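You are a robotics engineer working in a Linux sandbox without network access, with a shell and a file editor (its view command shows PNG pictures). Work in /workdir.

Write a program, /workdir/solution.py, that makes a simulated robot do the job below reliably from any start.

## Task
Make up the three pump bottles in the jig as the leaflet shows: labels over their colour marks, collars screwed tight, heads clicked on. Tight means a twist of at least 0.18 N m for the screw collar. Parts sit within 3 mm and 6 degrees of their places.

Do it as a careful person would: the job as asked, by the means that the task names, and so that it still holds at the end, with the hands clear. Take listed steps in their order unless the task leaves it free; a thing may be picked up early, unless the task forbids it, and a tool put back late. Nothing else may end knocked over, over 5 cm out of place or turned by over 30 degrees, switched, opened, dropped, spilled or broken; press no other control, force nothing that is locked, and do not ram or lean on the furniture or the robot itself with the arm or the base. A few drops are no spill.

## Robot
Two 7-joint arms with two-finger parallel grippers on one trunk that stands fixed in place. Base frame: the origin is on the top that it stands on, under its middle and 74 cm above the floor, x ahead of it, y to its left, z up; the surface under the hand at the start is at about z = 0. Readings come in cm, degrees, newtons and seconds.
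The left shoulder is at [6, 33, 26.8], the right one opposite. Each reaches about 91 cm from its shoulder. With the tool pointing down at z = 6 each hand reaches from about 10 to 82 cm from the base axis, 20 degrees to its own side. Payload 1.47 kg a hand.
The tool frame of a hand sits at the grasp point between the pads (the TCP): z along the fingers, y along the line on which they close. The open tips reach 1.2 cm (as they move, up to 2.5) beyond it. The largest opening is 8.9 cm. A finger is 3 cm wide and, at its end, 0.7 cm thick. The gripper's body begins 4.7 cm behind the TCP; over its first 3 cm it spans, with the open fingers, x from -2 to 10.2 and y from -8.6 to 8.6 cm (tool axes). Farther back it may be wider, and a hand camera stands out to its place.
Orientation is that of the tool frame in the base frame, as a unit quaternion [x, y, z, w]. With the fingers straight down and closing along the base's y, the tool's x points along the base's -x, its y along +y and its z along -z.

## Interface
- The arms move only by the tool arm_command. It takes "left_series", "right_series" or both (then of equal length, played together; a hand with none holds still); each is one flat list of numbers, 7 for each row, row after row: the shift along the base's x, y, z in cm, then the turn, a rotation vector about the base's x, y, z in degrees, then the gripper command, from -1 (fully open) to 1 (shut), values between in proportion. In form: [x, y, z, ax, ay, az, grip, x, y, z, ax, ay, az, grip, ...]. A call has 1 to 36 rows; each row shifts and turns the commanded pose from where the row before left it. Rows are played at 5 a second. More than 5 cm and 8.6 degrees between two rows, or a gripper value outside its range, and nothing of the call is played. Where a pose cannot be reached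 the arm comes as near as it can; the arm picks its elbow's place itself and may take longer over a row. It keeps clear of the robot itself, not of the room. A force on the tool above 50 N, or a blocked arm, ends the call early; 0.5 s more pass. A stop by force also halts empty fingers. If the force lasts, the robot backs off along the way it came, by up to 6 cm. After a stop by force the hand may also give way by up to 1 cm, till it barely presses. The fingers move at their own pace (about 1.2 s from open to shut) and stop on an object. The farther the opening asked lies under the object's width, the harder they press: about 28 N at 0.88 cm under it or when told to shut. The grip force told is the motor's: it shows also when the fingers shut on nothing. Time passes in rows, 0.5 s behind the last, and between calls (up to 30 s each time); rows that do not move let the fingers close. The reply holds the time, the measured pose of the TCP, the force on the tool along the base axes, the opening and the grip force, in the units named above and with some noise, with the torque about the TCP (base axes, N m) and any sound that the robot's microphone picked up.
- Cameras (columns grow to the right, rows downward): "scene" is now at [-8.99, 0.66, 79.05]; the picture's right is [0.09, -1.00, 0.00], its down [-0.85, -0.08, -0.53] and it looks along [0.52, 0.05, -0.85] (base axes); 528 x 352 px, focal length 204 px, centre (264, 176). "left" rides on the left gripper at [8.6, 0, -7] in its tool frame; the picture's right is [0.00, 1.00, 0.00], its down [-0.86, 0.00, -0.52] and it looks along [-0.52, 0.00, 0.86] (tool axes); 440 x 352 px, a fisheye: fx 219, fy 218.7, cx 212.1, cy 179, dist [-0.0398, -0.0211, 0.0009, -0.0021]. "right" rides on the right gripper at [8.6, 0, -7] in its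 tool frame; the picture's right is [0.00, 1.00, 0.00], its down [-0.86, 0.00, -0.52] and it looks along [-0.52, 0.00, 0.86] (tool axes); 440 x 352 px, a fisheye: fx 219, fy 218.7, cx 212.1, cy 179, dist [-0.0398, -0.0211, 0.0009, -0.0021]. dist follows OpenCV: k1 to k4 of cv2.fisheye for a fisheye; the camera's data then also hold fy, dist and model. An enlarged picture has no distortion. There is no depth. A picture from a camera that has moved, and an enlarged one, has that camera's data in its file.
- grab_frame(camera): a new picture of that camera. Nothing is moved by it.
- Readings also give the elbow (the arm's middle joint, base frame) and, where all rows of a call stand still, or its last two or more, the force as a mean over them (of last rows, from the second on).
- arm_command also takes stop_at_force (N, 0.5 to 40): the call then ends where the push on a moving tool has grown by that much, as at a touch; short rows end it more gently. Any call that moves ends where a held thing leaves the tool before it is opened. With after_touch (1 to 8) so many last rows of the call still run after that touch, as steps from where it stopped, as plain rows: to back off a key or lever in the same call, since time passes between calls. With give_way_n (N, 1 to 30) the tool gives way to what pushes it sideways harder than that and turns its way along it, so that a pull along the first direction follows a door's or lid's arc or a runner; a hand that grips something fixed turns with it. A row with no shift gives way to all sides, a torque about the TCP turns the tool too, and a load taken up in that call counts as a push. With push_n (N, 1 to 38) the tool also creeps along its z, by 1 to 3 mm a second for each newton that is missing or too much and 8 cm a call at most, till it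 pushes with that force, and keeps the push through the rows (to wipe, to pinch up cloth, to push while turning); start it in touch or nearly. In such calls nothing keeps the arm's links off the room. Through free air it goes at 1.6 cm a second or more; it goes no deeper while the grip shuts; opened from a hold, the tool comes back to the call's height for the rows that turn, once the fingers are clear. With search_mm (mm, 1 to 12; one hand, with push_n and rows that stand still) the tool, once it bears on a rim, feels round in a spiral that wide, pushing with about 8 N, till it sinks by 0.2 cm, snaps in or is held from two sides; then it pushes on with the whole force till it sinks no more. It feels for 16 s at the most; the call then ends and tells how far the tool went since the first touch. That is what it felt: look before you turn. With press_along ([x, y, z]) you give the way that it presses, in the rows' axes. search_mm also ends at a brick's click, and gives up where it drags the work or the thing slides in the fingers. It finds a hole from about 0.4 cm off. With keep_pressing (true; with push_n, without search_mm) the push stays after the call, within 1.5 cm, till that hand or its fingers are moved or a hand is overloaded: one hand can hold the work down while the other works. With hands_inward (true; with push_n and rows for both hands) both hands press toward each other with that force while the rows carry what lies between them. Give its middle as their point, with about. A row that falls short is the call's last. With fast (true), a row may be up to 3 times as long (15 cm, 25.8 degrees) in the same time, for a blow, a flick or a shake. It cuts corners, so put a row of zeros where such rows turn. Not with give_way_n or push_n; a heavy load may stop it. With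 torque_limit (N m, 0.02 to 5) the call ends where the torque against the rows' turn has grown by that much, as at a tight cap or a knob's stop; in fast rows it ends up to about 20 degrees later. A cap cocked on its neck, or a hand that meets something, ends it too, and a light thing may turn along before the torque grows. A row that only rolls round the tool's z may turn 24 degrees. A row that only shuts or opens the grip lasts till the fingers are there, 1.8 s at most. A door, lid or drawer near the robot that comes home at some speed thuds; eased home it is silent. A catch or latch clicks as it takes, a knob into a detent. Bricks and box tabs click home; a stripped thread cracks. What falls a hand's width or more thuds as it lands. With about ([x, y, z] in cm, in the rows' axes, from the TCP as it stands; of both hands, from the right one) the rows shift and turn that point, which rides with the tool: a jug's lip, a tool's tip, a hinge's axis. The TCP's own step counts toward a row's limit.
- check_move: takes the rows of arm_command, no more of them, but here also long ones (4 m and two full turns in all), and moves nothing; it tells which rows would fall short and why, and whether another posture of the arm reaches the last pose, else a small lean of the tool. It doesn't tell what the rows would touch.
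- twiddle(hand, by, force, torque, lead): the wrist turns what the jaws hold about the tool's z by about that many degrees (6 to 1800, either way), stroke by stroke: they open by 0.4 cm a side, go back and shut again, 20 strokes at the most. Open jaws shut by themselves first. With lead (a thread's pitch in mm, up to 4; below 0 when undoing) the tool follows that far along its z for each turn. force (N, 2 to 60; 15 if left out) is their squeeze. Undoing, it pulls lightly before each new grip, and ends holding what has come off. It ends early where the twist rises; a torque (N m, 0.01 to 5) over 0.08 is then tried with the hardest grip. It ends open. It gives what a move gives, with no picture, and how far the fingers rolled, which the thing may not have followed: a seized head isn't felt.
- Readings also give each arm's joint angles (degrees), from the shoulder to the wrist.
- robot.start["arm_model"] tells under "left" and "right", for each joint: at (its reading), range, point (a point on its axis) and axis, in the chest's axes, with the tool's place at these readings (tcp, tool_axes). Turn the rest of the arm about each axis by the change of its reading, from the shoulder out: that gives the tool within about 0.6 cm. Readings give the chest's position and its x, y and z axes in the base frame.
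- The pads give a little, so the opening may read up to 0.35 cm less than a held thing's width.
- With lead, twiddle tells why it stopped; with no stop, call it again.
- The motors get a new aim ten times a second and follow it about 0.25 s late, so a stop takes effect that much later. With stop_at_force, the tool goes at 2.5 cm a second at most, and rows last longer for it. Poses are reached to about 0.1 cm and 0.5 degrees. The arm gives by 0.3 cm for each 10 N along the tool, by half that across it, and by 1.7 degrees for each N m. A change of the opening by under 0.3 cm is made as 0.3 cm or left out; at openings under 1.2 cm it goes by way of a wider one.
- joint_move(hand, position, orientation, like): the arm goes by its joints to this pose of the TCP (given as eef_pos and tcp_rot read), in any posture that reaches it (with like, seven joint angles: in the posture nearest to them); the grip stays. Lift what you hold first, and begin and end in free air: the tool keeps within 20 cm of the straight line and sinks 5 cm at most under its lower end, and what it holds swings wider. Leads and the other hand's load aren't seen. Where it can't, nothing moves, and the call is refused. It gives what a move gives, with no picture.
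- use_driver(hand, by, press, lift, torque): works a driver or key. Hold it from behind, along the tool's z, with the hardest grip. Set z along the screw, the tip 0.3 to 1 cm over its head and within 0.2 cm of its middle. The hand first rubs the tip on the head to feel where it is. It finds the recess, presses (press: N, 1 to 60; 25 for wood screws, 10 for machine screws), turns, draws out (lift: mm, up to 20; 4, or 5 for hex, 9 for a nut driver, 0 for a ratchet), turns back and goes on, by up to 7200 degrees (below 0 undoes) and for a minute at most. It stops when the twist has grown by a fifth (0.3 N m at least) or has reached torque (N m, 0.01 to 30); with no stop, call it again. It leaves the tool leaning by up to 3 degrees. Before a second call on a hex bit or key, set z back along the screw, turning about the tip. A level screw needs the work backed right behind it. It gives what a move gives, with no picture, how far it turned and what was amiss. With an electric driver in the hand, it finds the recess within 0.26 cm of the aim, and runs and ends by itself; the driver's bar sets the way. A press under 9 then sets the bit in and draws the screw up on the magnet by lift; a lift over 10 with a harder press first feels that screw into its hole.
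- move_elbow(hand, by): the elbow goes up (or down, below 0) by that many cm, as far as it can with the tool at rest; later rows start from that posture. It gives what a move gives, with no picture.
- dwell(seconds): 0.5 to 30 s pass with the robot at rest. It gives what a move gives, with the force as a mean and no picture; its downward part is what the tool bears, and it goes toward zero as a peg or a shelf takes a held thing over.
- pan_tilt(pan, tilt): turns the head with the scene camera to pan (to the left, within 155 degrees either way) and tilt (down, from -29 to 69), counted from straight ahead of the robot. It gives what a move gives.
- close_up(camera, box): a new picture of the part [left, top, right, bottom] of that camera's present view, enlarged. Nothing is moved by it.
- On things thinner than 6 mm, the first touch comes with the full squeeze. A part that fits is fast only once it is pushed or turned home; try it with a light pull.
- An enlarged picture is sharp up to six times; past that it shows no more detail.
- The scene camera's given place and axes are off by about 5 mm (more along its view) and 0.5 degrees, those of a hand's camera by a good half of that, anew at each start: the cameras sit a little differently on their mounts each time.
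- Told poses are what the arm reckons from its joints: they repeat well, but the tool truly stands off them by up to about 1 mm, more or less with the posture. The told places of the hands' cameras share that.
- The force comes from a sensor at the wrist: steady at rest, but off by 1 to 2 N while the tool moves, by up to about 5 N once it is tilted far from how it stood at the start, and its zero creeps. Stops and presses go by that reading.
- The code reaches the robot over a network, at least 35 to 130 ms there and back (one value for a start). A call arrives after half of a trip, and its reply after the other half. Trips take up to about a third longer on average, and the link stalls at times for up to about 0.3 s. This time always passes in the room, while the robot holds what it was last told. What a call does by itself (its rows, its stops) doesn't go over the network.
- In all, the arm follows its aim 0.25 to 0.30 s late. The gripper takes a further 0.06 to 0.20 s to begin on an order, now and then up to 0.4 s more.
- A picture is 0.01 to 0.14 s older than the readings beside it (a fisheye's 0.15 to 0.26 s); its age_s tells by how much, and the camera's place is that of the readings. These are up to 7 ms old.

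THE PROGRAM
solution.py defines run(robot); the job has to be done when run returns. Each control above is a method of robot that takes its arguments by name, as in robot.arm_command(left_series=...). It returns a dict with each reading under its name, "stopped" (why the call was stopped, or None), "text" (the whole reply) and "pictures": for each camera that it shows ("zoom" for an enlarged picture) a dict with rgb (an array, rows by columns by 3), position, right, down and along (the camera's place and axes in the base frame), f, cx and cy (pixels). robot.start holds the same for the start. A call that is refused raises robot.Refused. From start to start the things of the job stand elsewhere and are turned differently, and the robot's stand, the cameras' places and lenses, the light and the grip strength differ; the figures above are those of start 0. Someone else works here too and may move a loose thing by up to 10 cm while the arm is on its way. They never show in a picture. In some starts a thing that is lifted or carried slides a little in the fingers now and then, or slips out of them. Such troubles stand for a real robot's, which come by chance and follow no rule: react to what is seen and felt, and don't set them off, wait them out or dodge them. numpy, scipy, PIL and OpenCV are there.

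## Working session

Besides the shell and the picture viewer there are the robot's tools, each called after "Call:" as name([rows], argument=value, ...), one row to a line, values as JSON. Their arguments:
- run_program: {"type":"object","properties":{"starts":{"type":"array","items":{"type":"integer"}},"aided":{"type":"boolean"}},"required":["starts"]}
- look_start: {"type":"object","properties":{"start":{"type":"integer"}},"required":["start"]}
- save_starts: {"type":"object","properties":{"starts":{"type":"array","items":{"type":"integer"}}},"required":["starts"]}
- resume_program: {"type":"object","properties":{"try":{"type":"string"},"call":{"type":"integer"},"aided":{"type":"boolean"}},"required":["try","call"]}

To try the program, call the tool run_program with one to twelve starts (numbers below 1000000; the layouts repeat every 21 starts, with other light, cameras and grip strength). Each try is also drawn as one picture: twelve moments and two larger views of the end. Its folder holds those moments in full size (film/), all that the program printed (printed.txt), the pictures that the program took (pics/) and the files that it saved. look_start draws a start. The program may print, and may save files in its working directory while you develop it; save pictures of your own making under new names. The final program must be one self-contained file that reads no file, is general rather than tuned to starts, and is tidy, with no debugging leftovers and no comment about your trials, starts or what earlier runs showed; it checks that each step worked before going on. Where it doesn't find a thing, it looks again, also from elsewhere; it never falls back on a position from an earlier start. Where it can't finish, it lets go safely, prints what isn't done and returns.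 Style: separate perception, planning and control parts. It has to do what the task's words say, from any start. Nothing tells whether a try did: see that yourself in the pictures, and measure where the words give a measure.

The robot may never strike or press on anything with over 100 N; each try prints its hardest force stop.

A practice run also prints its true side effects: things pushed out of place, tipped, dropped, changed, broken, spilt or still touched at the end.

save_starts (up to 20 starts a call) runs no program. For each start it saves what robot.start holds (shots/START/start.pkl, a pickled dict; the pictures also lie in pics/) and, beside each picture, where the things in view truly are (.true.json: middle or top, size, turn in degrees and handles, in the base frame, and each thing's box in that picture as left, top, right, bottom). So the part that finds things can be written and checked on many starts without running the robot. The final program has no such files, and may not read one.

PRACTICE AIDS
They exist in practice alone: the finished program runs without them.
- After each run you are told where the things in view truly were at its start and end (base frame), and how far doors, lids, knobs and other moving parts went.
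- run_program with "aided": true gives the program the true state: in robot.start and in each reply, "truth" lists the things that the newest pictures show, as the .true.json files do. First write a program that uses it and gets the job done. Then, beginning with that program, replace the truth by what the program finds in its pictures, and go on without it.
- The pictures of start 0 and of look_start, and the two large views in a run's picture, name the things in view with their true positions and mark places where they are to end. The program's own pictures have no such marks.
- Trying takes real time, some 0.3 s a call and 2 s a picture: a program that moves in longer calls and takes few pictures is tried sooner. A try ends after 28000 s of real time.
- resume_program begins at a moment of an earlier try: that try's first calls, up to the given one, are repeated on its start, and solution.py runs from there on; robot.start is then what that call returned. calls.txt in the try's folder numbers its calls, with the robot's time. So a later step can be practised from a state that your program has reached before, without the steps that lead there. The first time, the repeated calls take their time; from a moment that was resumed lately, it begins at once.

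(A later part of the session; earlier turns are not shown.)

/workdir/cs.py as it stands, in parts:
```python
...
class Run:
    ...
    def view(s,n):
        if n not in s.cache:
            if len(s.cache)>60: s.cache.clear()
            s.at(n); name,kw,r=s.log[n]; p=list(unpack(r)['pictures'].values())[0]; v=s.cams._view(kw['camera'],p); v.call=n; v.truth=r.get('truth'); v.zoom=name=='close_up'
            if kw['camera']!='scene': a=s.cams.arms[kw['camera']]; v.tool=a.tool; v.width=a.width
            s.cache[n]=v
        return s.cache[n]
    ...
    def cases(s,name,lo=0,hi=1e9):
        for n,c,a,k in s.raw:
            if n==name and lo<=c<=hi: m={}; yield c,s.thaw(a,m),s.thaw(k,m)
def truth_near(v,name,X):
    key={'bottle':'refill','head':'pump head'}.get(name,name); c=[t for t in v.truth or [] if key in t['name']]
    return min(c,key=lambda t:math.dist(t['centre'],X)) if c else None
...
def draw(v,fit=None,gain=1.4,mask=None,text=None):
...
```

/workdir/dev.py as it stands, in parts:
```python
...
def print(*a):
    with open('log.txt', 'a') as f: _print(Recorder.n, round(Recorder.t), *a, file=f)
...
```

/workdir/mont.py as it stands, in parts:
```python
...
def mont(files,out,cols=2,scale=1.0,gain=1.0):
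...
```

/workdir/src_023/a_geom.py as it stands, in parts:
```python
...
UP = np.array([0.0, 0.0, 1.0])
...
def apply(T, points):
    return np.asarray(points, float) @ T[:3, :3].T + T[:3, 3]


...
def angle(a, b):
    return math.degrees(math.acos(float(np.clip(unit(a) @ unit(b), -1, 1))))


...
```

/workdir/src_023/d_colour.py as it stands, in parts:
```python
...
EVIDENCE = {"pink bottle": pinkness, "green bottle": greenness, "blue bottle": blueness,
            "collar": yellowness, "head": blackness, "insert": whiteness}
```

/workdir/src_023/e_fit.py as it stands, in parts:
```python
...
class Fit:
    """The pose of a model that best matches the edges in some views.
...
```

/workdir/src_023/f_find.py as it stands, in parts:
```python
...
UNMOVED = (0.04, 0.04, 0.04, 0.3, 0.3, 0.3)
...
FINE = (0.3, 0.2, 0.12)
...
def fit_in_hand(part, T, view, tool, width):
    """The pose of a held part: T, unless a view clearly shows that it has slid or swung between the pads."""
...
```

```bash
cd /workdir && cat cs.py && cat t11.py | head -40; grep -E "plan head|head" runs/023_start18/log.txt | grep -E "plan|in hand|locate|set down" | cut -c1-160
```

```text
# recorded perception cases
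from lib import *
KIND={k.name:k for k in STACK}
class Run:
    def __init__(s,run):
        s.run=run; s.log=[e for e in readlog(run) if e[0]!='note']; s.st=unpack(s.log[0][2]); s.link=Link(Stub(s.st)); s.arms=[Arm(s.link,h) for h in('left','right')]; s.cams=Cameras(s.link,s.arms); s.cache={}
        s.raw=[]
        with open(f'/workdir/runs/{run}/cases.pkl','rb') as f:
            while True:
                try: s.raw.append(pickle.load(f))
                except EOFError: break
    def at(s,n):
        k=n
        while not isinstance(s.log[k][2],dict) or 'time' not in s.log[k][2]: k-=1
        s.link.readings.update(s.log[k][2])
    def view(s,n):
        if n not in s.cache:
            if len(s.cache)>60: s.cache.clear()
            s.at(n); name,kw,r=s.log[n]; p=list(unpack(r)['pictures'].values())[0]; v=s.cams._view(kw['camera'],p); v.call=n; v.truth=r.get('truth'); v.zoom=name=='close_up'
            if kw['camera']!='scene': a=s.cams.arms[kw['camera']]; v.tool=a.tool; v.width=a.width
            s.cache[n]=v
        return s.cache[n]
    def thaw(s,x,m):
        if isinstance(x,tuple):
            if x[0]=='@view': v=s.view(x[1]); v.camera.correction,v.camera.white=x[2],x[3]; return v
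            if x[0]=='@part':
                if x[6] not in m: p=m[x[6]]=Part(KIND[x[1]],x[3].copy(),x[2]); p.pocket,p.fast=x[4],x[5]; p.propped=x[7] if len(x)>7 else (p.pocket is not None or p.kind is INSERT and p.tilt<20)
                return m[x[6]]
            if x[0]=='@thing': return Thing(x[1],KIND[x[1]].pieces,x[2])
            if x[0]=='@world': w=World(x[1],x[2]); w.marks=x[3]; w.parts=s.thaw(x[4],m); w.doubt=0; w.surveyed=True; return w
        if isinstance(x,list): return [s.thaw(v,m) for v in x]
        if isinstance(x,dict): return {k:s.thaw(v,m) for k,v in x.items()}
        return x
    def cases(s,name,lo=0,hi=1e9):
        for n,c,a,k in s.raw:
            if n==name and lo<=c<=hi: m={}; yield c,s.thaw(a,m),s.thaw(k,m)
def truth_near(v,name,X):
    key={'bottle':'refill','head':'pump head'}.get(name,name); c=[t for t in v.truth or [] if key in t['name']]
    return min(c,key=lambda t:math.dist(t['centre'],X)) if c else None
def centre_of(kind,T): return apply(T,kind.middle+((1.05,0,0) if kind is HEAD else 0))
def draw(v,fit=None,gain=1.4,mask=None,text=None):
    im=np.clip(bgr(v)*gain,0,255).astype(np.uint8)
    if mask is not None: im[cv2.morphologyEx(mask,cv2.MORPH_GRADIENT,np.ones((2,2),np.uint8))>0]=(255,255,0)
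    for e in fit.edges if fit else []:
        if e.view is v:
            for p,t,s in zip(v.project(apply(fit.T,e.points)),e.targets,e.strength):
                cv2.circle(im,tuple(np.rint(t).astype(int)),1,(0,int(255*s),int(255*(1-s))),-1); cv2.circle(im,tuple(np.rint(p).astype(int)),1,(255,0,255),-1)
    if text: cv2.putText(im,text,(4,16),0,.5,(0,255,255),1)
    return im
def state(run,call):
    """planner state at a call of a run"""
    R=Run(run); w=None; held=None
    for n,c,a,k in R.raw:
        if c<=call and n in('refit','measure','candidates'): w=(c,a)
        if c<=call and n=='fit_in_hand': held=(c,a)
    a=R.thaw(w[1],{}); world=a[0]; h=R.thaw(held[1],{}) if held else None
    R.at(call); pl=Planner(world,R.arms)
    if h and call-held[0]<12:
        part,T,v,tool,wd=h; arm=R.cams.arms[v.camera.name]
        if abs(arm.width-wd)<.4:
            arm.held,arm.hold=part,Hold(inverse(T)@tool,wd,wd+1.8,0)
            world.parts=[p for p in world.parts if not(p.name==part.name and np.allclose(p.T,part.T))]
    return R,world,pl,Handling(pl)
# planning dry run on true poses taken from the survey datasets
from t7 import *
import os
def worlds():
    if os.path.exists('v/worlds.pkl'): return P('v/worlds.pkl')
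    out={}
    for r in RUNS:
        d=load(r); W=world_of(d); L=[]
        for p in d.parts:
            T=p.T
            if p.true['tilt']:
                Z=[v for v in d.sel('part') if np.linalg.norm(v.note[2][:2]-p.middle[:2])<.1]
                T=search_pose(W,p,W.grounded(np.array(p.true['centre'],float)),Z).T
            L.append((p.kind.name,p.colour,T))
        out[int(r[9:])]=(W.bench,W.leaflet,L)
    pickle.dump(out,open('v/worlds.pkl','wb')); return out
K={k.name:k for k in STACK}
def setup(n):
    b,l,L=worlds()[n]; W=World(b,l); W.doubt=0; W.surveyed=True; W.marks=COLOURS
    W.parts=[Part(K[k],T,c) for k,c,T in L]
    link=Link(Stub(P(f'shots/{n}/start.pkl'))); arms=[Arm(link,h) for h in('left','right')]
    pl=Planner(W,arms); return W,pl,Handling(pl)
def desc(part,st,hold,put):
    g=st.poses[2]; r=put[0].poses[1]
    return '%s cost %.1f hold %.1f w%.1f/%.1f pitch %.0f tilt %.0f az %.0f tip %s | put %.1f pocket %s tilt %.0f az %.0f yaw %.0f'%(st.arm.name[0],st.cost,hold.cost,hold.width,hold.opening,angle(hold.tool[:3,2],-UP),angle(g[:3,2],-UP),bearing(g[:3,2]),apply(hold.tool,(0,0,finger_reach(hold.width))),put[0].cost,put[1].pocket,angle(r[:3,2],-UP),bearing(r[:3,2]),wrap(bearing(put[1].T[:3,0])-180))
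if __name__=='__main__':
  for n in map(int,sys.argv[1:]):
    W,pl,H=setup(n); tt=0
    for kind in STACK:
        for part in sorted(W.loose(kind),key=lambda p:-p.tilt):
          pockets=[k for k in range(3) if not W.mounted(kind,k) and (kind is not BOTTLE or W.marks[k]==part.colour)]; k=pockets[0]
          for step in range(4):
            t0=time.process_time(); where='%d %s t%.0f %s'%(n,part.name,part.tilt,(part.middle-W.bench[:3,3])[:2].round())
            r=H.plan(part,pockets); tt+=time.process_time()-t0
            if not r: print(where,'NO PLAN'); break
            put=H.put_station(r[0].arm,part,r[1],r[2]); g=put[1]
            if r[0].cost>4.5 or part.tilt>35 or g.pocket is None: print(where,desc(part,*r[:2],put),'fall',g.fall,'%.0fs'%(time.process_time()-t0))
            if g.pocket is not None: k=g.pocket; break
            part.T=kind.laid(kind.levelled(g.T[:3,:3]),W.grounded(apply(g.T,kind.middle)))
          part.T=W.seat(kind,k); part.pocket=k
87 126 locate head (0.6, array([0.62, 0.58]), array([49.48, -9.81,  2.1 ]), 0)
94 138 locate head (0.47, array([0.3 , 0.63]), array([ 29.96, -19.79,   2.11]), 0)
659 952 locate head (0.63, array([0.62, 0.64]), array([ 29.94, -19.76,   2.08]), 0)
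765 1118 locate head (0.54, array([0.53, 0.54]), array([ 29.92, -19.76,   2.06]), 0)
920 1485 locate head (0.52, array([0.42, 0.61]), array([ 45.73, -34.14,   1.23]), 90)
920 1485 plan head [ 45.23 -33.     1.23] 90 right cost 11.5 w 2.5 pitch 90 stage
951 1532 locate head (0.43, array([0.48, 0.39]), array([ 41.25, -19.63,   2.14]), 90)
951 1532 plan head [ 40.01 -19.47   2.13] 90 right cost 7.9 w 1.7 pitch 90 mount
1034 1660 locate head (0.57, array([0.63, 0.5 ]), array([49.5 , -9.89,  2.1 ]), 0)
1034 1660 plan head [49.5  -9.89  0.85] 0 right cost 0.7 w 2.6 pitch 0 mount
1091 1742 locate head (0.69, array([0.71, 0.67]), array([ 29.97, -19.73,   2.1 ]), 0)
1091 1742 plan head [ 29.97 -19.73   0.85] 0 left cost 0.9 w 2.6 pitch 0 mount
1130 1809 locate head (0.6, array([0.7 , 0.49]), array([ 30.6 , -17.83,   2.31]), 32)
1138 1820 locate head (0.46, array([0.53, 0.39]), array([ 30.62, -17.82,   2.32]), 26)
1138 1820 plan head [ 30.46 -17.29   1.2 ] 26 left cost 2.0 w 2.6 pitch 0 mount
1157 1851 in hand head [ 0.01  0.03 -0.02] 5.863469795827099
```

```bash
cd /workdir && cut -c1-190 runs/023_start15/log.txt | grep -v "  press" | awk '$1<=90 || $1>=500' | head -120
```

```text
84 106 candidate pink bottle 0.67 [20.64 14.06  6.27] None
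84 106 candidate green bottle 0.58 [18.58 26.19  6.27] None
84 106 candidate blue bottle 0.55 [ 42.15 -37.15   6.25] None
84 106 candidate insert 0.7 [41.04 32.45 12.1 ] None
84 106 candidate insert 0.68 [41.   26.43 12.07] None
84 106 candidate insert 0.65 [40.98 20.46 12.09] None
84 106 candidate collar 0.62 [ 43.64 -19.63   1.78] None
84 106 candidate collar 0.63 [41.99 -5.45  1.79] None
84 106 candidate collar 0.64 [ 17.28 -13.07   1.8 ] None
84 106 candidate head 0.64 [24.    0.35  2.15] None
84 106 candidate head 0.49 [ 24.01 -40.06   1.26] None
84 106 Setback: no camera can be brought to look.
504 732 grip insert 1.36 1.36
512 740 aim green bottle 0.53 [-0.01 -0.06  0.  ] [34.02 -0.53  2.32]
521 757 fit insert [-0.02  0.09] 3 0.08 [0.8 0.  0.9]
531 770 locate insert (0.84, array([0.83, 0.86]), array([41.04, 20.46,  7.68]), 0)
531 770 plan insert [41.03 20.47 10.28] 0 left cost 1.3 w 1.4 pitch 0 mount
536 776 confirm insert 0.86 [ 0.02  0.01 -0.  ] 0.1 [41.05 20.47 10.28]
543 785 grip insert 1.36 1.32
550 793 in hand insert [-0.29 -0.5  -0.55] 8.709706147933634
551 793 aim blue bottle 0.51 [-0.06 -0.01 -0.  ] [33.94 -9.11  2.3 ]
551 793 Setback: the insert has turned in the fingers.
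557 798 aim blue bottle 0.49 [ 0.    0.02 -0.  ] [33.94 -9.09  2.3 ]
564 808 fit insert [-0.07  0.04] 3 6.29 [ 1.5 -0.2  2.3]
566 811 fit insert [-0.04 -0.01] 8 6.23 [0.9 0.2 1.3]
571 816 fit insert [0.01 0.01] 3 6.24 [0.8 0.  1.2]
573 818 fit insert [ 0.02 -0.04] 8 6.15 [1.  0.  0.7]
578 824 fit insert [ 0.03 -0.03] 3 6.15 [0.7 0.1 1.1]
580 826 fit insert [-0.05  0.05] 8 6.11 [ 0.9 -0.2  0.7]
589 837 fit insert [0.08 0.05] 3 3.88 [1.2 0.1 0.8]
591 841 fit insert [0.27 0.24] 8 1.44 [0.9 0.  0.9]
607 858 inspect insert 0 0.77 [-0.   -0.   -0.04] 0.3 145.6
607 858 inspect insert 1 0.7 [ 0.09 -0.05 -0.05] 0.3 132.0
607 858 inspect insert 2 0.09 [ 0.07 -0.24 -0.7 ] 1.7 120.2
616 872 locate insert (0.15, array([0.26, 0.03]), array([ 34.1 , -10.31,   9.21]), 6)
622 882 locate insert (0.11, array([0.26, 0.03, 0.06]), array([ 34.28, -10.07,   9.79]), 6)
622 882 Setback: the insert is not in its place.
637 903 candidate insert 0.7 [22.84 36.55  0.87] None
637 903 candidate collar 0.6 [41.99 -5.32  1.79] None
637 903 candidate head 0.48 [23.98  0.34  2.14] None
644 915 locate head (0.72, array([0.62, 0.81]), array([23.97,  0.39,  2.2 ]), 0)
650 923 inspect blue bottle 2 0.61 [-0.05 -0.02  0.08] 1.1 -0.9
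650 923 label blue bottle [1.   0.5  0.5  0.02]
661 939 locate insert (0.17, array([0.22, 0.12]), array([19.5 , 36.54,  1.74]), 84)
667 948 locate insert (0.15, array([0.15, 0.14, 0.15]), array([27.18, 36.21,  1.74]), 84)
667 948 Setback: the insert is no longer where it was.
679 964 candidate insert 0.56 [ 22.65 -38.43   0.87] None
687 976 locate insert (0.14, array([0.13, 0.14]), array([ 23.54, -37.85,   0.87]), 84)
690 983 other posture [ -29.03  -89.26   -5.17  123.19  -14.85   98.23 -100.24] [ 47.5 -78.1  19.1 115.5 -45.2 136.9 -44.5]
701 997 locate insert (0.13, array([0.15, 0.11, 0.12]), array([ 24.66, -37.69,   0.88]), 84)
701 997 Setback: the insert is no longer where it was.
719 1024 candidate insert 0.41 [37.86 11.2   6.17] None
728 1038 locate insert (0.17, array([0.22, 0.14]), array([38.56, 14.29,  6.16]), 84)
734 1048 locate insert (0.12, array([0.03, 0.16, 0.14]), array([38.04,  7.91,  6.16]), 84)
734 1048 candidate insert 0.24 [31.02 -7.92  6.16] None
747 1068 locate insert (0.19, array([0.19]), array([29.54, -4.45,  6.17]), 84)
751 1075 locate insert (0.17, array([0.03, 0.3 ]), array([30.04, -6.67,  6.16]), 84)
751 1075 candidate insert 0.23 [30.06 -9.41  6.17] None
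758 1084 locate insert (0.19, array([0.17, 0.21]), array([30.04, -8.19,  6.17]), 84)
764 1094 locate insert (0.19, array([0.17, 0.21]), array([30.04, -8.19,  6.17]), 84)
764 1094 candidate insert 0.2 [29.93  0.33  6.16] None
764 1094 candidate head 0.47 [ 24.18 -39.7    1.24] None
764 1094 Setback: no camera can be brought to look.
765 1097 Giving up: no camera can be brought to look.
767 1102 Not done: the left insert, the left collar, the left head, the middle insert, the middle collar, the middle head, the right insert, the right collar, the right head.
767 1102 end real 915 cpu 97
```

```bash
cd /workdir && cat src/e_fit.py src/f_find.py
```

```text
class Edges:
    """Points of a model that ought to lie on edges in one view, and the edges found near them."""

    def __init__(self, view, model, T, evidence, cover, reach):
        self.view = view
        self.scale = view.scale(apply(T, model.middle))
        spacing = max(model.size / 14, 1.5 / self.scale)
        groups = [(self._trace(model.outlined, T, spacing), evidence(view), 1)] if model.outlined else []
        for rim, facing, polarity in model.rims:
            if facing * T[:3, 2] @ unit(view.eye - apply(T, rim.centre)) > 0.3:
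                groups.append((self._trace([rim], T, spacing), brightness(view), polarity))
        found = [self._search(*trace, image, sign, cover, max(reach * self.scale, 2.5)) for trace, image, sign in groups]
        empty = (np.zeros((0, 3)), np.zeros((0, 2)), np.zeros((0, 2)), np.zeros(0), np.zeros(0))
        self.points, self.normals, self.targets, self.strength, self.support = map(np.concatenate, zip(empty, *found))

    def _trace(self, pieces, T, spacing):
        """Evenly spaced points on the joint silhouette of some pieces, their pixels and outward normals."""
        view, hulls, traces = self.view, [], []
        depth = max(view.local(apply(T, pieces[0].centre))[2], 1.0)
        for piece in pieces:
            flat = self._flat(T, piece.points)
            order = cv2.convexHull(flat.astype(np.float32), returnPoints=False)[:, 0]
            order = np.append(order, order[0])
            run = np.append(0, np.cumsum(np.linalg.norm(np.diff(flat[order], axis=0), axis=1)))
            at = np.linspace(0, run[-1], max(8, int(run[-1] * depth / spacing)), endpoint=False)
            edge = np.minimum(np.searchsorted(run, at, "right"), len(run) - 1) - 1
            a, b = piece.points[order[edge]], piece.points[order[edge + 1]]
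            share = (at - run[edge]) / np.maximum(run[edge + 1] - run[edge], 1e-12)
            traces.append((a + share[:, None] * (b - a), unit(b - a)))
            hulls.append(flat[order])
        points, ways = [], []
        for k, (P, way) in enumerate(traces):
            flat, keep = self._flat(T, P), np.ones(len(P), bool)
            for hull in hulls[:k] + hulls[k + 1:]:
                outward = unit(np.diff(hull, axis=0))[:, ::-1] * (1, -1)
                keep &= (flat @ outward.T - (hull[:-1] * outward).sum(axis=1)).max(axis=1) > 0.06 / depth
            points.append(P[keep])
            ways.append(way[keep])
        points, ways = np.vstack(points), np.vstack(ways)
        pixels = view.project(apply(T, points))
        return points, pixels, unit(view.project(apply(T, points + 0.02 * ways)) - pixels)[:, ::-1] * (1, -1)

    def _flat(self, T, points):
        local = self.view.local(apply(T, points))
        return local[:, :2] / np.maximum(local[:, 2:], 0.5)

    def _search(self, points, pixels, normals, image, polarity, cover, reach):
        """Along each normal, where the image steps down the most."""
        view, count, window = self.view, 10, 4
        offsets = np.arange(-count - window, count + window + 1) * reach / count
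        lines = pixels[:, None] + offsets[:, None] * normals[:, None]
        if len(points):
            open_ = view.inside(lines) & (view.sample(cover, lines) == 0)
            keep = open_[:, count - 2:-count + 2].all(axis=1)
            points, pixels, normals, lines, open_ = points[keep], pixels[keep], normals[keep], lines[keep], open_[keep]
        if not len(points):
            return points, normals, pixels, np.zeros(0), np.zeros(0)
        kernel = np.sign(np.arange(-window, window + 1.0))[None] / window

        def steps(values):
            return -cv2.filter2D(values, -1, kernel)[:, window:-window]

        step = np.clip(polarity * steps(view.sample(image, lines)), 0, 1) * open_[:, window:-window]
        change = np.linalg.norm(steps(view.sample(smoothed(view), lines)), axis=2)
        merit = np.sqrt(step) * change / (change.max(axis=1, keepdims=True) + 4)
        best = np.argmax((merit * (1 - 0.35 * np.linspace(-1, 1, 2 * count + 1) ** 2))[:, 1:-1], axis=1) + 1
        rows = np.arange(len(best))
        before, here, after = (merit[rows, best + k] for k in (-1, 0, 1))
        shift = np.clip((after - before) / np.maximum(4 * here - 2 * (before + after), 1e-6), -1, 1)
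        targets = pixels + ((best + shift - count) * reach / count)[:, None] * normals
        return points, normals, targets, np.minimum(here * 1.5, 1), np.minimum(merit[:, count] * 1.5, 1)

    def misses(self, T, eye=None):
        """How far, in cm, each point lies outside its edge."""
        pixels = self.view.pixels(self.view.local(apply(T, self.points), eye))
        return ((pixels - self.targets) * self.normals).sum(axis=1) / self.scale


class Fit:
    """The pose of a model that best matches the edges in some views.

    `spread` says how far the pose may leave the guess: cm along and degrees about the axes of
    `frame`, turning about `pivot`. The mounting errors of `cameras` are found along with it.
    `score`, from 0 to 1, tells how much of the outline lies on an edge.
    """

    MOUNT_SPREAD = (0.3, 0.3, 0.4, 0.4, 0.4, 0.4)

    def __init__(self, model, guess, views, evidence, spread, reaches, covers=None, frame=np.eye(3), pivot=None, cameras=()):
        self.guess, self.frame, self.cameras = guess, frame, list(cameras)
        self.pivot = apply(guess, model.middle) if pivot is None else pivot
        covers = covers or [view.robot_mask() for view in views]
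        self.spread = np.concatenate([spread] + [self.MOUNT_SPREAD] * len(cameras)).astype(float)
        self.spread.reshape(-1, 6)[:, 3:] *= np.pi / 180
        x = np.zeros(len(self.spread))
        for k, camera in enumerate(self.cameras, 1):
            x[6 * k:6 * k + 6] = *camera.correction[:3, 3], *rot_log(camera.correction[:3, :3])
        for reach in reaches:
            self.edges = [Edges(view, model, self._pose(x), evidence, cover, reach) for view, cover in zip(views, covers)]
            self.edges = [e for e in self.edges if len(e.points) >= 6]
            if self.edges:
                x = self._improve(x, reach)
            for k, camera in enumerate(self.cameras, 1):
                camera.correction = self._mount(x, k)
        self.T = self._pose(x)
        self.scores = {e.view: float(np.mean(e.strength / (1 + (e.misses(self.T) / self._noise(e, 0.06)) ** 2)))
                       for e in self.edges}
        weights = [len(e.points) * e.scale for e in self.edges]
        self.score = float(np.average(list(self.scores.values()), weights=weights)) if self.edges else 0.0

    def _pose(self, x):
        R = rot_exp(self.frame @ x[3:6])
        return pose(R, self.pivot + self.frame @ x[:3] - R @ self.pivot) @ self.guess

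    @staticmethod
    def _mount(x, k):
        return pose(rot_exp(x[6 * k + 3:6 * k + 6]), x[6 * k:6 * k + 3])

    @staticmethod
    def _noise(edges, floor):
        return math.hypot(floor, 0.9 / edges.scale)

    def _misses(self, x):
        T = self._pose(x)
        mounts = {camera: self._mount(x, k) for k, camera in enumerate(self.cameras, 1)}
        return np.concatenate([e.misses(T, e.view.told @ mounts.get(e.view.camera, e.view.camera.correction))
                               for e in self.edges])

    def _improve(self, x, reach):
        misses = self._misses(x)
        J = np.column_stack([(self._misses(x + 1e-4 * d) - misses) / 1e-4 for d in np.eye(len(x))])
        noise = np.concatenate([np.full(len(e.points), self._noise(e, 0.03)) for e in self.edges])
        trust = np.concatenate([e.strength ** 2 * 24 / max(len(e.points), 24) for e in self.edges]) / noise ** 2
        step = np.zeros(len(x))
        for width in (1.0, 0.5, 0.25, 0.25):
            weights = trust / (1 + ((misses + J @ step) / np.maximum(noise, width * reach)) ** 2) ** 2
            step = -np.linalg.solve(J.T @ (weights[:, None] * J) + np.diag(self.spread ** -2),
                                    J.T @ (weights * misses) + x / self.spread ** 2)
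        return x + step


class JigTop:
    """The model of the jig's top face, in the bench frame."""

    middle = np.array([0.0, 0.0, JIG_TOP])
    size = 5.0
    outlined = []
    rims = [(Piece((JIG_TOP, 0, 4.5, 13.5)), 1, 1)] + [
        (Piece((JIG_TOP, 0, POCKET_HALF, POCKET_HALF), at=(0.0, y)), 1, -1) for y in POCKET_PLACES]


def centre_jig(view, bench):
    """The bench frame moved to where a view shows the jig's bright top with its three pockets."""
    step, near = 0.2, grid((-6, 6), (-15, 15), JIG_TOP, 0.2)
    pockets = np.any([within(near - (0, y, 0), [(-POCKET_HALF, POCKET_HALF)] * 2) for y in POCKET_PLACES], axis=0)
    template = np.where(pockets, -1.0, np.where(within(near, JIG_SPAN), 1.0, -0.5))
    places, best = grid((-10, 10), (-19, 19), JIG_TOP, step), (-1.0, bench)
    for yaw in range(-4, 5):
        frame = bench @ pose(turn(UP, yaw))
        values, seen = view.read(brightness(view), apply(frame, places), view.cover())
        values[~seen] = np.median(values)
        score = cv2.matchTemplate(values, template.astype(np.float32), cv2.TM_CCOEFF_NORMED)
        i, j = np.unravel_index(np.argmax(score), score.shape)
        if score[i, j] > best[0]:
            best = (score[i, j], frame @ pose(None, places[i, j] - near[0, 0]))
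    return best[1]


def hiders(view, point, things):
    """Those of the things that can come between a camera and something at a point."""
    def before(thing, piece):
        local, eye = (apply(inverse(thing.T), p) - piece.centre for p in (point, view.eye))
        nearest = np.clip(local, -piece.half, piece.half)
        return (eye - nearest) @ (local - nearest) < 0

    return [thing for thing in things if any(before(thing, piece) for piece in thing.pieces)]


def blockers(world, but=None):
    """The things that stand up from the table, save one."""
    things = [t for t in world.fixtures() if t.name in ("jig", "rack", "post")]
    return things + [part for part in world.parts if part is not but]


def sightings(world, views, part):
    """Places on the ground over which most views show the colour of a part, the likeliest first."""
    step, kind = 0.4, part.kind
    places = world.grounded(apply(world.bench, grid((-36, 32), (-60, 59), 0, step)))
    points = places + min(kind.width / 2, 1.2) * UP
    things = blockers(world) + [Thing("leaflet", LEAFLET, shifted(world.leaflet, (-1, 0, 0)))]
    raised_ = places[..., 2] > JIG_TOP - 1
    votes, weights = 0, 0.02
    for view in views:
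        values, seen = view.read(EVIDENCE[part.name](view) * (1 if kind is BOTTLE else oddness(view)), points, view.cover(things))
        seen[raised_] = view.read(values, points[raised_], view.cover([t for t in things if t.name not in ("jig", "rack")]))[1]
        weight = seen * 30 / np.maximum(np.linalg.norm(points - view.eye, axis=-1), 30)
        votes, weights = votes + weight * values, weights + weight
    votes = (votes / weights * world.on_table(places, 0.5)).astype(np.float32)
    size = min(kind.width / 3, 1.2) / step
    blobs = cv2.GaussianBlur(votes, (0, 0), size)
    if kind is not BOTTLE:
        blobs -= cv2.GaussianBlur(votes, (0, 0), 3.5 * size)
    peaks = np.argwhere((blobs >= cv2.dilate(blobs, np.ones((13, 13), np.uint8))) & (blobs > 0.12))
    return [places[i, j] for i, j in sorted(peaks, key=lambda peak: -blobs[tuple(peak)])]


def best_views(views, point, things, count):
    """The sharpest of the views in which a point is in plain sight, with what covers each."""
    usable = []
    for view in sorted(views, key=lambda v: -v.scale(point)):
        cover = view.cover(hiders(view, point, things))
        if view.read(cover, point[None], cover)[1][0]:
            usable.append((view, cover))
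        if len(usable) == count:
            break
    return [view for view, _ in usable], [cover for _, cover in usable]


RESTING = (1.5, 1.5, 0.05, 0.2, 0.2, 25)
ANYHOW = (1.0, 1.0, 0.6, 15, 15, 15)
SUNK = (0.5, 0.5, 0.5, 3, 3, 15)
UNMOVED = (0.04, 0.04, 0.04, 0.3, 0.3, 0.3)
SLIPPED = (0.1, 0.04, 0.4, 0.5, 5, 0.5)
FINE = (0.3, 0.2, 0.12)


def search_pose(world, part, place, views):
    """The best fit of a part that lies anyhow near a place on the ground, or None if no view shows it."""
    kind, evidence = part.kind, EVIDENCE[part.name]
    views, covers = best_views(views, place + UP, blockers(world, part), 4)
    if not views:
        return None
    long = kind.size > 4
    guesses = [kind.laid(turn(UP, yaw) @ R, place) for R, period in kind.rests + kind.leans
               for yaw in range(0, period or 1, 15 if long else 30)]
    if long:
        guesses += [shifted(T, slide * T[:3, 2]) for T in guesses[::2] if T[2, 2] < 0.5 for slide in (-2.5, 2.5)]
    reach = 0.5 + kind.size / 5
    fits = [Fit(kind, T, views[:3], evidence, RESTING, (reach, reach / 2), covers[:3]) for T in guesses]
    fits = [Fit(kind, fit.T, views, evidence, ANYHOW, (0.6, *FINE), covers)
            for fit in sorted(fits, key=lambda f: -f.score)[:6]]
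    return prefer_resting(part, sorted(fits, key=lambda f: -f.score)[:3], views, covers)


def prefer_resting(part, fits, views, covers):
    """The best fit that lies flat on the ground near one of some free fits, unless the first is clearly better."""
    kind, flats = part.kind, []
    for fit in fits:
        R, middle = kind.levelled(fit.T[:3, :3]), apply(fit.T, kind.middle)
        T = min((kind.laid(R, np.append(middle[:2], z)) for z in (0.0, BOARD_TOP, JIG_TOP, RACK_TOP)),
                key=lambda T: abs(apply(T, kind.middle)[2] - middle[2]))
        flats.append(Fit(kind, T, views, EVIDENCE[part.name], RESTING, FINE, covers))
    flat = max(flats, key=lambda f: f.score)
    return fits[0] if fits[0].score > flat.score + 0.1 else flat


def refit(world, part, views, spread, reaches=(0.6, *FINE), hidden_by=()):
    """The fit of a part near where it is thought to be."""
    covers = [view.cover([*hiders(view, part.middle, blockers(world, part)), *hidden_by]) for view in views]
    return Fit(part.shape, part.T, views, EVIDENCE[part.name], spread, reaches, covers)


def measure(world, part, views):
    """The best fit of a part in close views of it, or None."""
    if part.propped:
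        return refit(world, part, views, SUNK, (1.0, 0.6, *FINE))
    return search_pose(world, part, world.grounded(part.middle), views)


def candidates(world, wanted, views, ruled_out):
    """Parts like a missing one that some views may show, each with its score, the best first."""
    kind, found = wanted.kind, []
    taken = [part.middle for part in world.parts + ruled_out if part.name == wanted.name]

    def fresh(point):
        return all(math.dist(point[:2], other[:2]) > 1.5 for other in taken)

    holes = [(shifted(world.seat(kind, pocket), kind.perch * UP), pocket if world.suits(wanted, pocket) else None)
             for pocket in world.vacant(kind)]
    if kind is INSERT:
        holes += [(world.bench @ pose(None, (*hole, RACK_TOP)), None) for hole in RACK_HOLES]
    for T, pocket in holes:
        part = Part(kind, T, wanted.colour, True, pocket)
        if fresh(part.middle):
            fit = refit(world, part, best_views(views, part.middle, blockers(world), 4)[0], (0.3, 0.3, 0.1, 1, 1, 30))
            found.append((fit.score, Part(kind, fit.T, wanted.colour, True, pocket)))
    for place in [place for place in sightings(world, views, wanted) if fresh(place)][:4]:
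        if not any(score > 0.5 for score, _ in found):
            fit = search_pose(world, wanted, place, views)
            if fit and fresh(apply(fit.T, kind.middle)):
                found.append((fit.score, Part(kind, fit.T, wanted.colour)))
    return sorted(found, key=lambda item: -item[0])


def fit_in_hand(part, T, view, tool, width):
    """The pose of a held part: T, unless a view clearly shows that it has slid or swung between the pads."""
    kind, across = part.kind, tool[:3, 1]
    frame = axes(np.cross(across, np.cross(across, UP)) + 1e-3 * tool[:3, 2], np.cross(across, UP) + 1e-3 * tool[:3, 0])
    pads = apply(tool, (0, 0, finger_reach(width) - 0.8))

    def fit(slide, swing, spread, reaches):
        R = turn(across, swing)
        guess = pose(R, pads + slide * frame[:, 2] - R @ pads) @ T
        return Fit(kind, guess, [view], EVIDENCE[part.name], spread, reaches, frame=frame, pivot=pads)

    unmoved = fit(0, 0, UNMOVED, FINE)
    slides, swings = ((0, 0.7, 1.4), (0, -12, 12, -25, 25)) if kind.size > 4 else ((0, 0.5), (0,))
    moved = max((fit(slide, swing, SLIPPED, (0.7, 0.4, *FINE)) for slide in slides for swing in swings), key=lambda f: f.score)
    return moved.T if moved.score > max(unmoved.score + 0.12, 0.3) else T


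def face_colour(world, views, image, T, centre, half, but=None):
    """The mean of an image over a patch that faces along the x axis of T, and how well it was seen."""
    patch = apply(T, centre + grid((-half[1], half[1]), (-half[0], half[0]), 0, 0.3)[..., ::-1])
    middle, total, weight = apply(T, centre), 0.0, 0.0
    for view in views:
        facing = T[:3, 0] @ unit(view.eye - middle)
        if facing > 0.2:
            cover = view.cover(hiders(view, middle + 0.3 * T[:3, 0], blockers(world, but)))
            values, seen = view.read(image(view), patch, cover)
            share = min(facing * view.scale(middle) / 5, 1) / seen.size
            total, weight = total + share * values[seen].sum(), weight + share * seen.sum()
    return total / max(weight, 1e-6), weight


def label_chances(world, bottle, views):
    """For each side of a bottle, how much it looks like the labelled one: 0.5 where it was not seen."""
    chances = []
    for side in range(4):
        colour, weight = face_colour(world, views, EVIDENCE[bottle.name], bottle.T @ pose(turn(UP, 90 * side)),
                                     np.array([2.2, 0, 5.5]), (1.0, 1.8), bottle)
        chances.append(0.5 + (0.5 - colour) * min(weight / 0.5, 1))
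    return np.array(chances)


def turn_to_label(world, bottle, views):
    """Turns a bottle's frame to the side that most likely bears the label; tells whether that is certain."""
    chances = label_chances(world, bottle, views)
    bottle.T = bottle.T @ pose(turn(UP, 90 * np.argmax(chances)))
    second, best = np.sort(chances)[-2:]
    print("label", bottle.name, chances)  # DEV
    return best > 0.7 and best - second > 0.15


def read_marks(world, views):
    """The colours of the marks in front of the pockets, or None if the views leave them in doubt."""
    front = world.bench @ pose(turn(UP, 180))
    found = {}
    for colour, (pocket, y) in itertools.product(COLOURS, enumerate(POCKET_PLACES)):
        value, weight = face_colour(world, views, EVIDENCE[f"{colour} bottle"], front, np.array([4.5, -y, 3.55]), (1.5, 0.45))
        found[colour, pocket] = value * min(weight / 0.5, 1)
    orders = sorted((sum(found[colour, pocket] for pocket, colour in enumerate(order)), order)
                    for order in itertools.permutations(COLOURS))
    return orders[-1][1] if orders[-1][0] - orders[-2][0] > 0.5 else None
```

```bash
cd /workdir && cat t30.py; python3 t30.py 023_start15 543 595 "insert" | cut -c1-220; cat > t32.py <<'E'
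from cs import *
R=Run(sys.argv[1]); ims=[]
for n in map(int,sys.argv[2:]):
    v=R.view(n); ims.append(draw(v,text=str(n)))
mont(ims,'v/a.png',min(3,len(ims)))
E
python3 - <<'E'
from cs import *
R=Run('023_start15')
print([(i,e[0]) for i,e in enumerate(R.log) if 543<=i<=560])
E
```

```text
from lib import *
run,lo,hi=sys.argv[1],int(sys.argv[2]),int(sys.argv[3]); pat=sys.argv[4]
log=[e for e in readlog(run) if e[0]!='note']
for n in range(lo,hi):
    name,kw,r=log[n]
    if not isinstance(r,dict): print(n,name,r); continue
    h=kw.get('hand') or ('left' if 'left_series' in kw else 'right' if 'right_series' in kw else h if n>lo else 'left')
    print(n,name[:6],h[0],r.get(h+'_eef_pos'),r.get(h+'_force'),r.get(h+'_grip_width'),[(t['name'][-6:],t['centre'],t['yaw'],t['tilt']) for t in r.get('truth') or [] if eval(pat)])
[(543, 'arm_command'), (544, 'arm_command'), (545, 'dwell'), (546, 'close_up'), (547, 'joint_move'), (548, 'joint_move'), (549, 'dwell'), (550, 'close_up'), (551, 'close_up'), (552, 'dwell'), (553, 'close_up'), (554, 'joint_move'), (555, 'dwell'), (556, 'close_up'), (557, 'close_up'), (558, 'arm_command'), (559, 'arm_command'), (560, 'dwell')]Traceback (most recent call last):
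  File "/workdir/t30.py", line 8, in <module>
    print(n,name[:6],h[0],r.get(h+'_eef_pos'),r.get(h+'_force'),r.get(h+'_grip_width'),[(t['name'][-6:],t['centre'],t['yaw'],t['tilt']) for t in r.get('truth') or [] if eval(pat)])
                                                                                                                                                                         ~~~~^^^^^
  File "<string>", line 1, in <module>
NameError: name 'insert' is not defined
```

```bash
cd /workdir && python3 t30.py 023_start15 543 600 "'insert' in t['name'] and abs(t['centre'][1]-8)>1 and abs(t['centre'][1]+.5)>1" | cut -c1-220; python3 - <<'E'
from cs import *
R=Run('023_start15'); ims=[]
for c,a,k in R.cases('fit_in_hand',540,560):
    part,T,v,tool,w=a
    T2=fit_in_hand(*a)
    f=Fit(part.kind,T2,[v],EVIDENCE[part.name],UNMOVED,FINE)
    ims.append(draw(v,f,text='%d %.2f'%(c,f.score)))
    print(c,apply(T2,part.kind.middle),angle(T2[:3,2],UP),truth_near(v,'insert',apply(T2,part.kind.middle)))
mont(ims,'v/a.png',2)
E
```

```text
543 arm_co l [41.01, 20.42, 13.15] [0.8, 0.0, 1.0] 1.32 [('insert', [41.0, 20.5, 7.7], -90.0, 0)]
544 arm_co l [40.98, 20.5, 24.91] [0.8, -0.1, 0.6] 1.32 [('insert', [41.0, 20.5, 19.5], -90.0, 0)]
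545 dwell l [40.99, 20.5, 24.92] [0.7, -0.1, 0.6] 1.32 [('insert', [41.0, 20.5, 19.5], -90.0, 0)]
546 close_ l None None None [('insert', [41.0, 20.5, 19.5], -90.0, 0)]
547 joint_ l [38.16, -1.56, 33.0] [1.0, 0.1, 0.8] 1.32 []
548 joint_ l [34.06, -8.85, 26.96] [0.9, 0.0, 0.6] 1.32 [('insert', [34.1, -8.8, 21.5], -131.0, 0)]
549 dwell l [34.05, -8.94, 27.12] [0.9, 0.1, 0.6] 1.32 [('insert', [34.1, -8.9, 21.7], -131.0, 0)]
550 close_ l None None None [('insert', [34.1, -8.9, 21.7], -131.0, 0)]
551 close_ l None None None [('insert', [34.1, -8.9, 21.7], -131.0, 0)]
552 dwell l [34.05, -8.94, 27.12] [0.8, 0.1, 0.8] 1.32 [('insert', [34.1, -8.9, 21.7], -131.0, 0)]
553 close_ l None None None [('insert', [34.1, -8.9, 21.7], -131.0, 0)]
554 joint_ l [33.74, -9.35, 27.76] [0.9, 0.0, 0.7] 1.32 [('insert', [34.4, -8.7, 22.4], -146.0, 9)]
555 dwell l [33.75, -9.33, 27.75] [0.9, -0.1, 0.8] 1.32 [('insert', [34.4, -8.7, 22.4], -146.0, 9)]
556 close_ l None None None [('insert', [34.4, -8.7, 22.4], -146.0, 9)]
557 close_ l None None None [('insert', [34.4, -8.7, 22.4], -146.0, 9)]
558 arm_co l [33.75, -9.34, 27.75] [0.8, 0.0, 0.7] 1.32 [('insert', [34.4, -8.7, 22.4], -146.0, 9)]
559 arm_co l [33.67, -9.34, 26.21] [1.0, 0.0, 1.0] 1.32 [('insert', [34.4, -8.7, 20.8], -147.0, 9)]
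560 dwell l [33.68, -9.36, 26.22] [0.9, 0.1, 0.8] 1.32 [('insert', [34.4, -8.7, 20.9], -147.0, 9)]
561 arm_co l [33.57, -9.33, 26.2] [0.9, -0.1, 0.8] 1.32 [('insert', [34.3, -8.7, 20.8], -147.0, 9)]
562 dwell l [33.6, -9.32, 26.19] [1.0, -0.1, 1.0] 1.32 [('insert', [34.3, -8.7, 20.8], -147.0, 9)]
563 arm_co l [33.71, -9.29, 22.99] [1.2, 0.1, 1.5] 1.32 [('insert', [34.4, -8.6, 17.6], -147.0, 9)]
564 dwell l [33.66, -9.29, 23.06] [1.5, -0.2, 2.3] 1.32 [('insert', [34.3, -8.6, 17.7], -146.0, 9)]
565 arm_co l [33.7, -9.34, 23.0] [0.9, 0.3, 2.0] 1.32 [('insert', [34.4, -8.6, 17.6], -147.0, 10)]
566 dwell l [33.69, -9.34, 23.0] [0.9, 0.2, 1.3] 1.32 [('insert', [34.4, -8.6, 17.6], -147.0, 10)]
567 arm_co l [33.64, -9.33, 23.64] [1.0, 0.0, 0.7] 1.32 [('insert', [34.3, -8.6, 18.3], -147.0, 10)]
568 arm_co l [33.89, -9.32, 23.57] [1.4, -0.2, 1.1] 1.32 [('insert', [34.6, -8.6, 18.2], -147.0, 10)]
569 dwell l [33.89, -9.31, 23.58] [0.9, 0.1, 0.6] 1.32 [('insert', [34.6, -8.6, 18.2], -147.0, 10)]
570 arm_co l [33.89, -9.32, 23.0] [0.9, 0.1, 1.6] 1.32 [('insert', [34.6, -8.6, 17.6], -147.0, 10)]
571 dwell l [33.89, -9.32, 23.01] [0.8, 0.0, 1.2] 1.32 [('insert', [34.6, -8.6, 17.6], -147.0, 10)]
572 arm_co l [33.91, -9.37, 22.92] [1.0, -0.1, 1.0] 1.32 [('insert', [34.7, -8.6, 17.6], -147.0, 13)]
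573 dwell l [33.9, -9.37, 22.92] [1.0, 0.0, 0.7] 1.32 [('insert', [34.7, -8.6, 17.6], -147.0, 13)]
574 arm_co l [33.89, -9.32, 23.57] [1.1, -0.1, 0.5] 1.32 [('insert', [34.7, -8.5, 18.3], -147.0, 13)]
575 arm_co l [33.83, -9.2, 23.56] [0.9, 0.1, 0.8] 1.32 [('insert', [34.6, -8.4, 18.2], -147.0, 12)]
576 dwell l [33.82, -9.2, 23.55] [1.0, 0.1, 0.6] 1.32 [('insert', [34.6, -8.4, 18.2], -147.0, 12)]
577 arm_co l [33.84, -9.23, 22.92] [0.8, 0.1, 1.7] 1.32 [('insert', [34.6, -8.4, 17.6], -147.0, 12)]
578 dwell l [33.84, -9.23, 22.92] [0.7, 0.1, 1.1] 1.32 [('insert', [34.6, -8.4, 17.6], -147.0, 12)]
579 arm_co l [33.86, -9.26, 22.81] [0.9, 0.0, 0.7] 1.32 [('insert', [34.7, -8.3, 17.5], -147.0, 15)]
580 dwell l [33.76, -9.15, 22.88] [0.9, -0.2, 0.7] 1.32 [('insert', [34.6, -8.2, 17.6], -147.0, 15)]
581 arm_co l [33.76, -9.13, 23.45] [1.0, -0.1, 0.8] 1.32 [('insert', [34.6, -8.2, 18.2], -147.0, 15)]
582 arm_co l [33.75, -9.28, 23.45] [0.9, 0.0, 0.7] 1.32 [('insert', [34.6, -8.4, 18.2], -147.0, 15)]
583 dwell l [33.75, -9.26, 23.46] [0.9, 0.1, 0.8] 1.32 [('insert', [34.6, -8.3, 18.2], -147.0, 15)]
584 arm_co l [33.63, -9.24, 23.57] [0.9, 0.1, 0.7] 1.32 [('insert', [34.5, -8.3, 18.3], -147.0, 15)]
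585 dwell l [33.63, -9.23, 23.53] [0.9, 0.1, 0.8] 1.32 [('insert', [34.5, -8.3, 18.2], -147.0, 15)]
586 arm_co l [33.73, -9.14, 23.4] [1.0, 0.0, 0.7] 1.32 [('insert', [34.6, -8.2, 18.1], -147.0, 15)]
587 dwell l [33.73, -9.15, 23.41] [1.0, 0.0, 0.9] 1.32 [('insert', [34.6, -8.2, 18.1], -147.0, 15)]
588 arm_co l [33.71, -9.17, 20.66] [1.1, 0.0, 0.8] 1.32 [('insert', [34.8, -8.1, 15.5], -148.0, 20)]
589 dwell l [33.74, -9.15, 20.65] [1.2, 0.1, 0.8] 1.32 [('insert', [34.8, -8.1, 15.5], -148.0, 20)]
590 arm_co l [33.94, -8.97, 18.22] [0.9, 0.1, 0.8] 1.32 [('insert', [35.2, -7.7, 13.1], -149.0, 25)]
591 dwell l [33.93, -8.96, 18.21] [0.9, 0.0, 0.9] 1.32 [('insert', [35.2, -7.6, 13.1], -149.0, 25)]
592 arm_co l [33.93, -8.96, 18.2] [1.1, -0.1, 0.8] 2.23 [('insert', [45.3, -9.1, 1.8], -17.0, 84)]
593 arm_co l [33.49, -9.4, 21.84] [0.7, 0.0, 0.7] 2.23 [('insert', [48.0, -8.8, 0.9], 172.0, 84)]
594 arm_co l [33.59, -9.32, 23.76] [0.8, 0.0, 0.3] 2.23 [('insert', [48.0, -8.8, 0.9], 172.0, 84)]
595 joint_ l [32.44, -5.66, 27.42] [0.8, -0.2, 0.8] 2.23 [('insert', [48.0, -8.8, 0.9], 172.0, 84)]
596 joint_ l [31.0, -1.87, 30.03] [1.1, -0.3, 0.9] 2.23 [('insert', [48.0, -8.8, 0.9], 172.0, 84)]
597 joint_ l [29.08, 1.42, 30.64] [0.9, -0.1, 0.6] 2.23 [('insert', [48.0, -8.8, 0.9], 172.0, 84)]
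598 joint_ l [26.16, 3.56, 28.98] [1.0, 0.5, 0.6] 2.23 [('insert', [48.0, -8.8, 0.9], 172.0, 84)]
599 dwell l [26.16, 3.56, 28.98] [0.8, -0.2, 0.7] 2.23 [('insert', [48.0, -8.8, 0.9], 172.0, 84)]
546 [40.98 20.47 19.35] 0.32412208501414635 {'name': 'pump insert', 'centre': [41.0, 20.5, 19.5], 'size': [2.3, 2.3, 12.4], 'yaw': -90.0, 'tilt': 0, 'foot_top_z': [13.3, 25.7]}
550 [33.76 -9.35 20.85] 8.8095519388095 {'name': 'pump insert', 'centre': [34.1, -8.9, 21.7], 'size': [2.3, 2.3, 12.4], 'yaw': -131.0, 'tilt': 0, 'foot_top_z': [15.5, 27.9]}
553 [33.76 -9.35 20.85] 8.8095519388095 {'name': 'pump insert', 'centre': [34.1, -8.9, 21.7], 'size': [2.3, 2.3, 12.4], 'yaw': -131.0, 'tilt': 0, 'foot_top_z': [15.5, 27.9]}
556 [34.04 -8.99 21.49] 0.0651340702115037 {'name': 'pump insert', 'centre': [34.4, -8.7, 22.4], 'size': [2.3, 2.3, 12.4], 'yaw': -146.0, 'tilt': 9, 'foot_top_z': [16.0, 28.7]}
```

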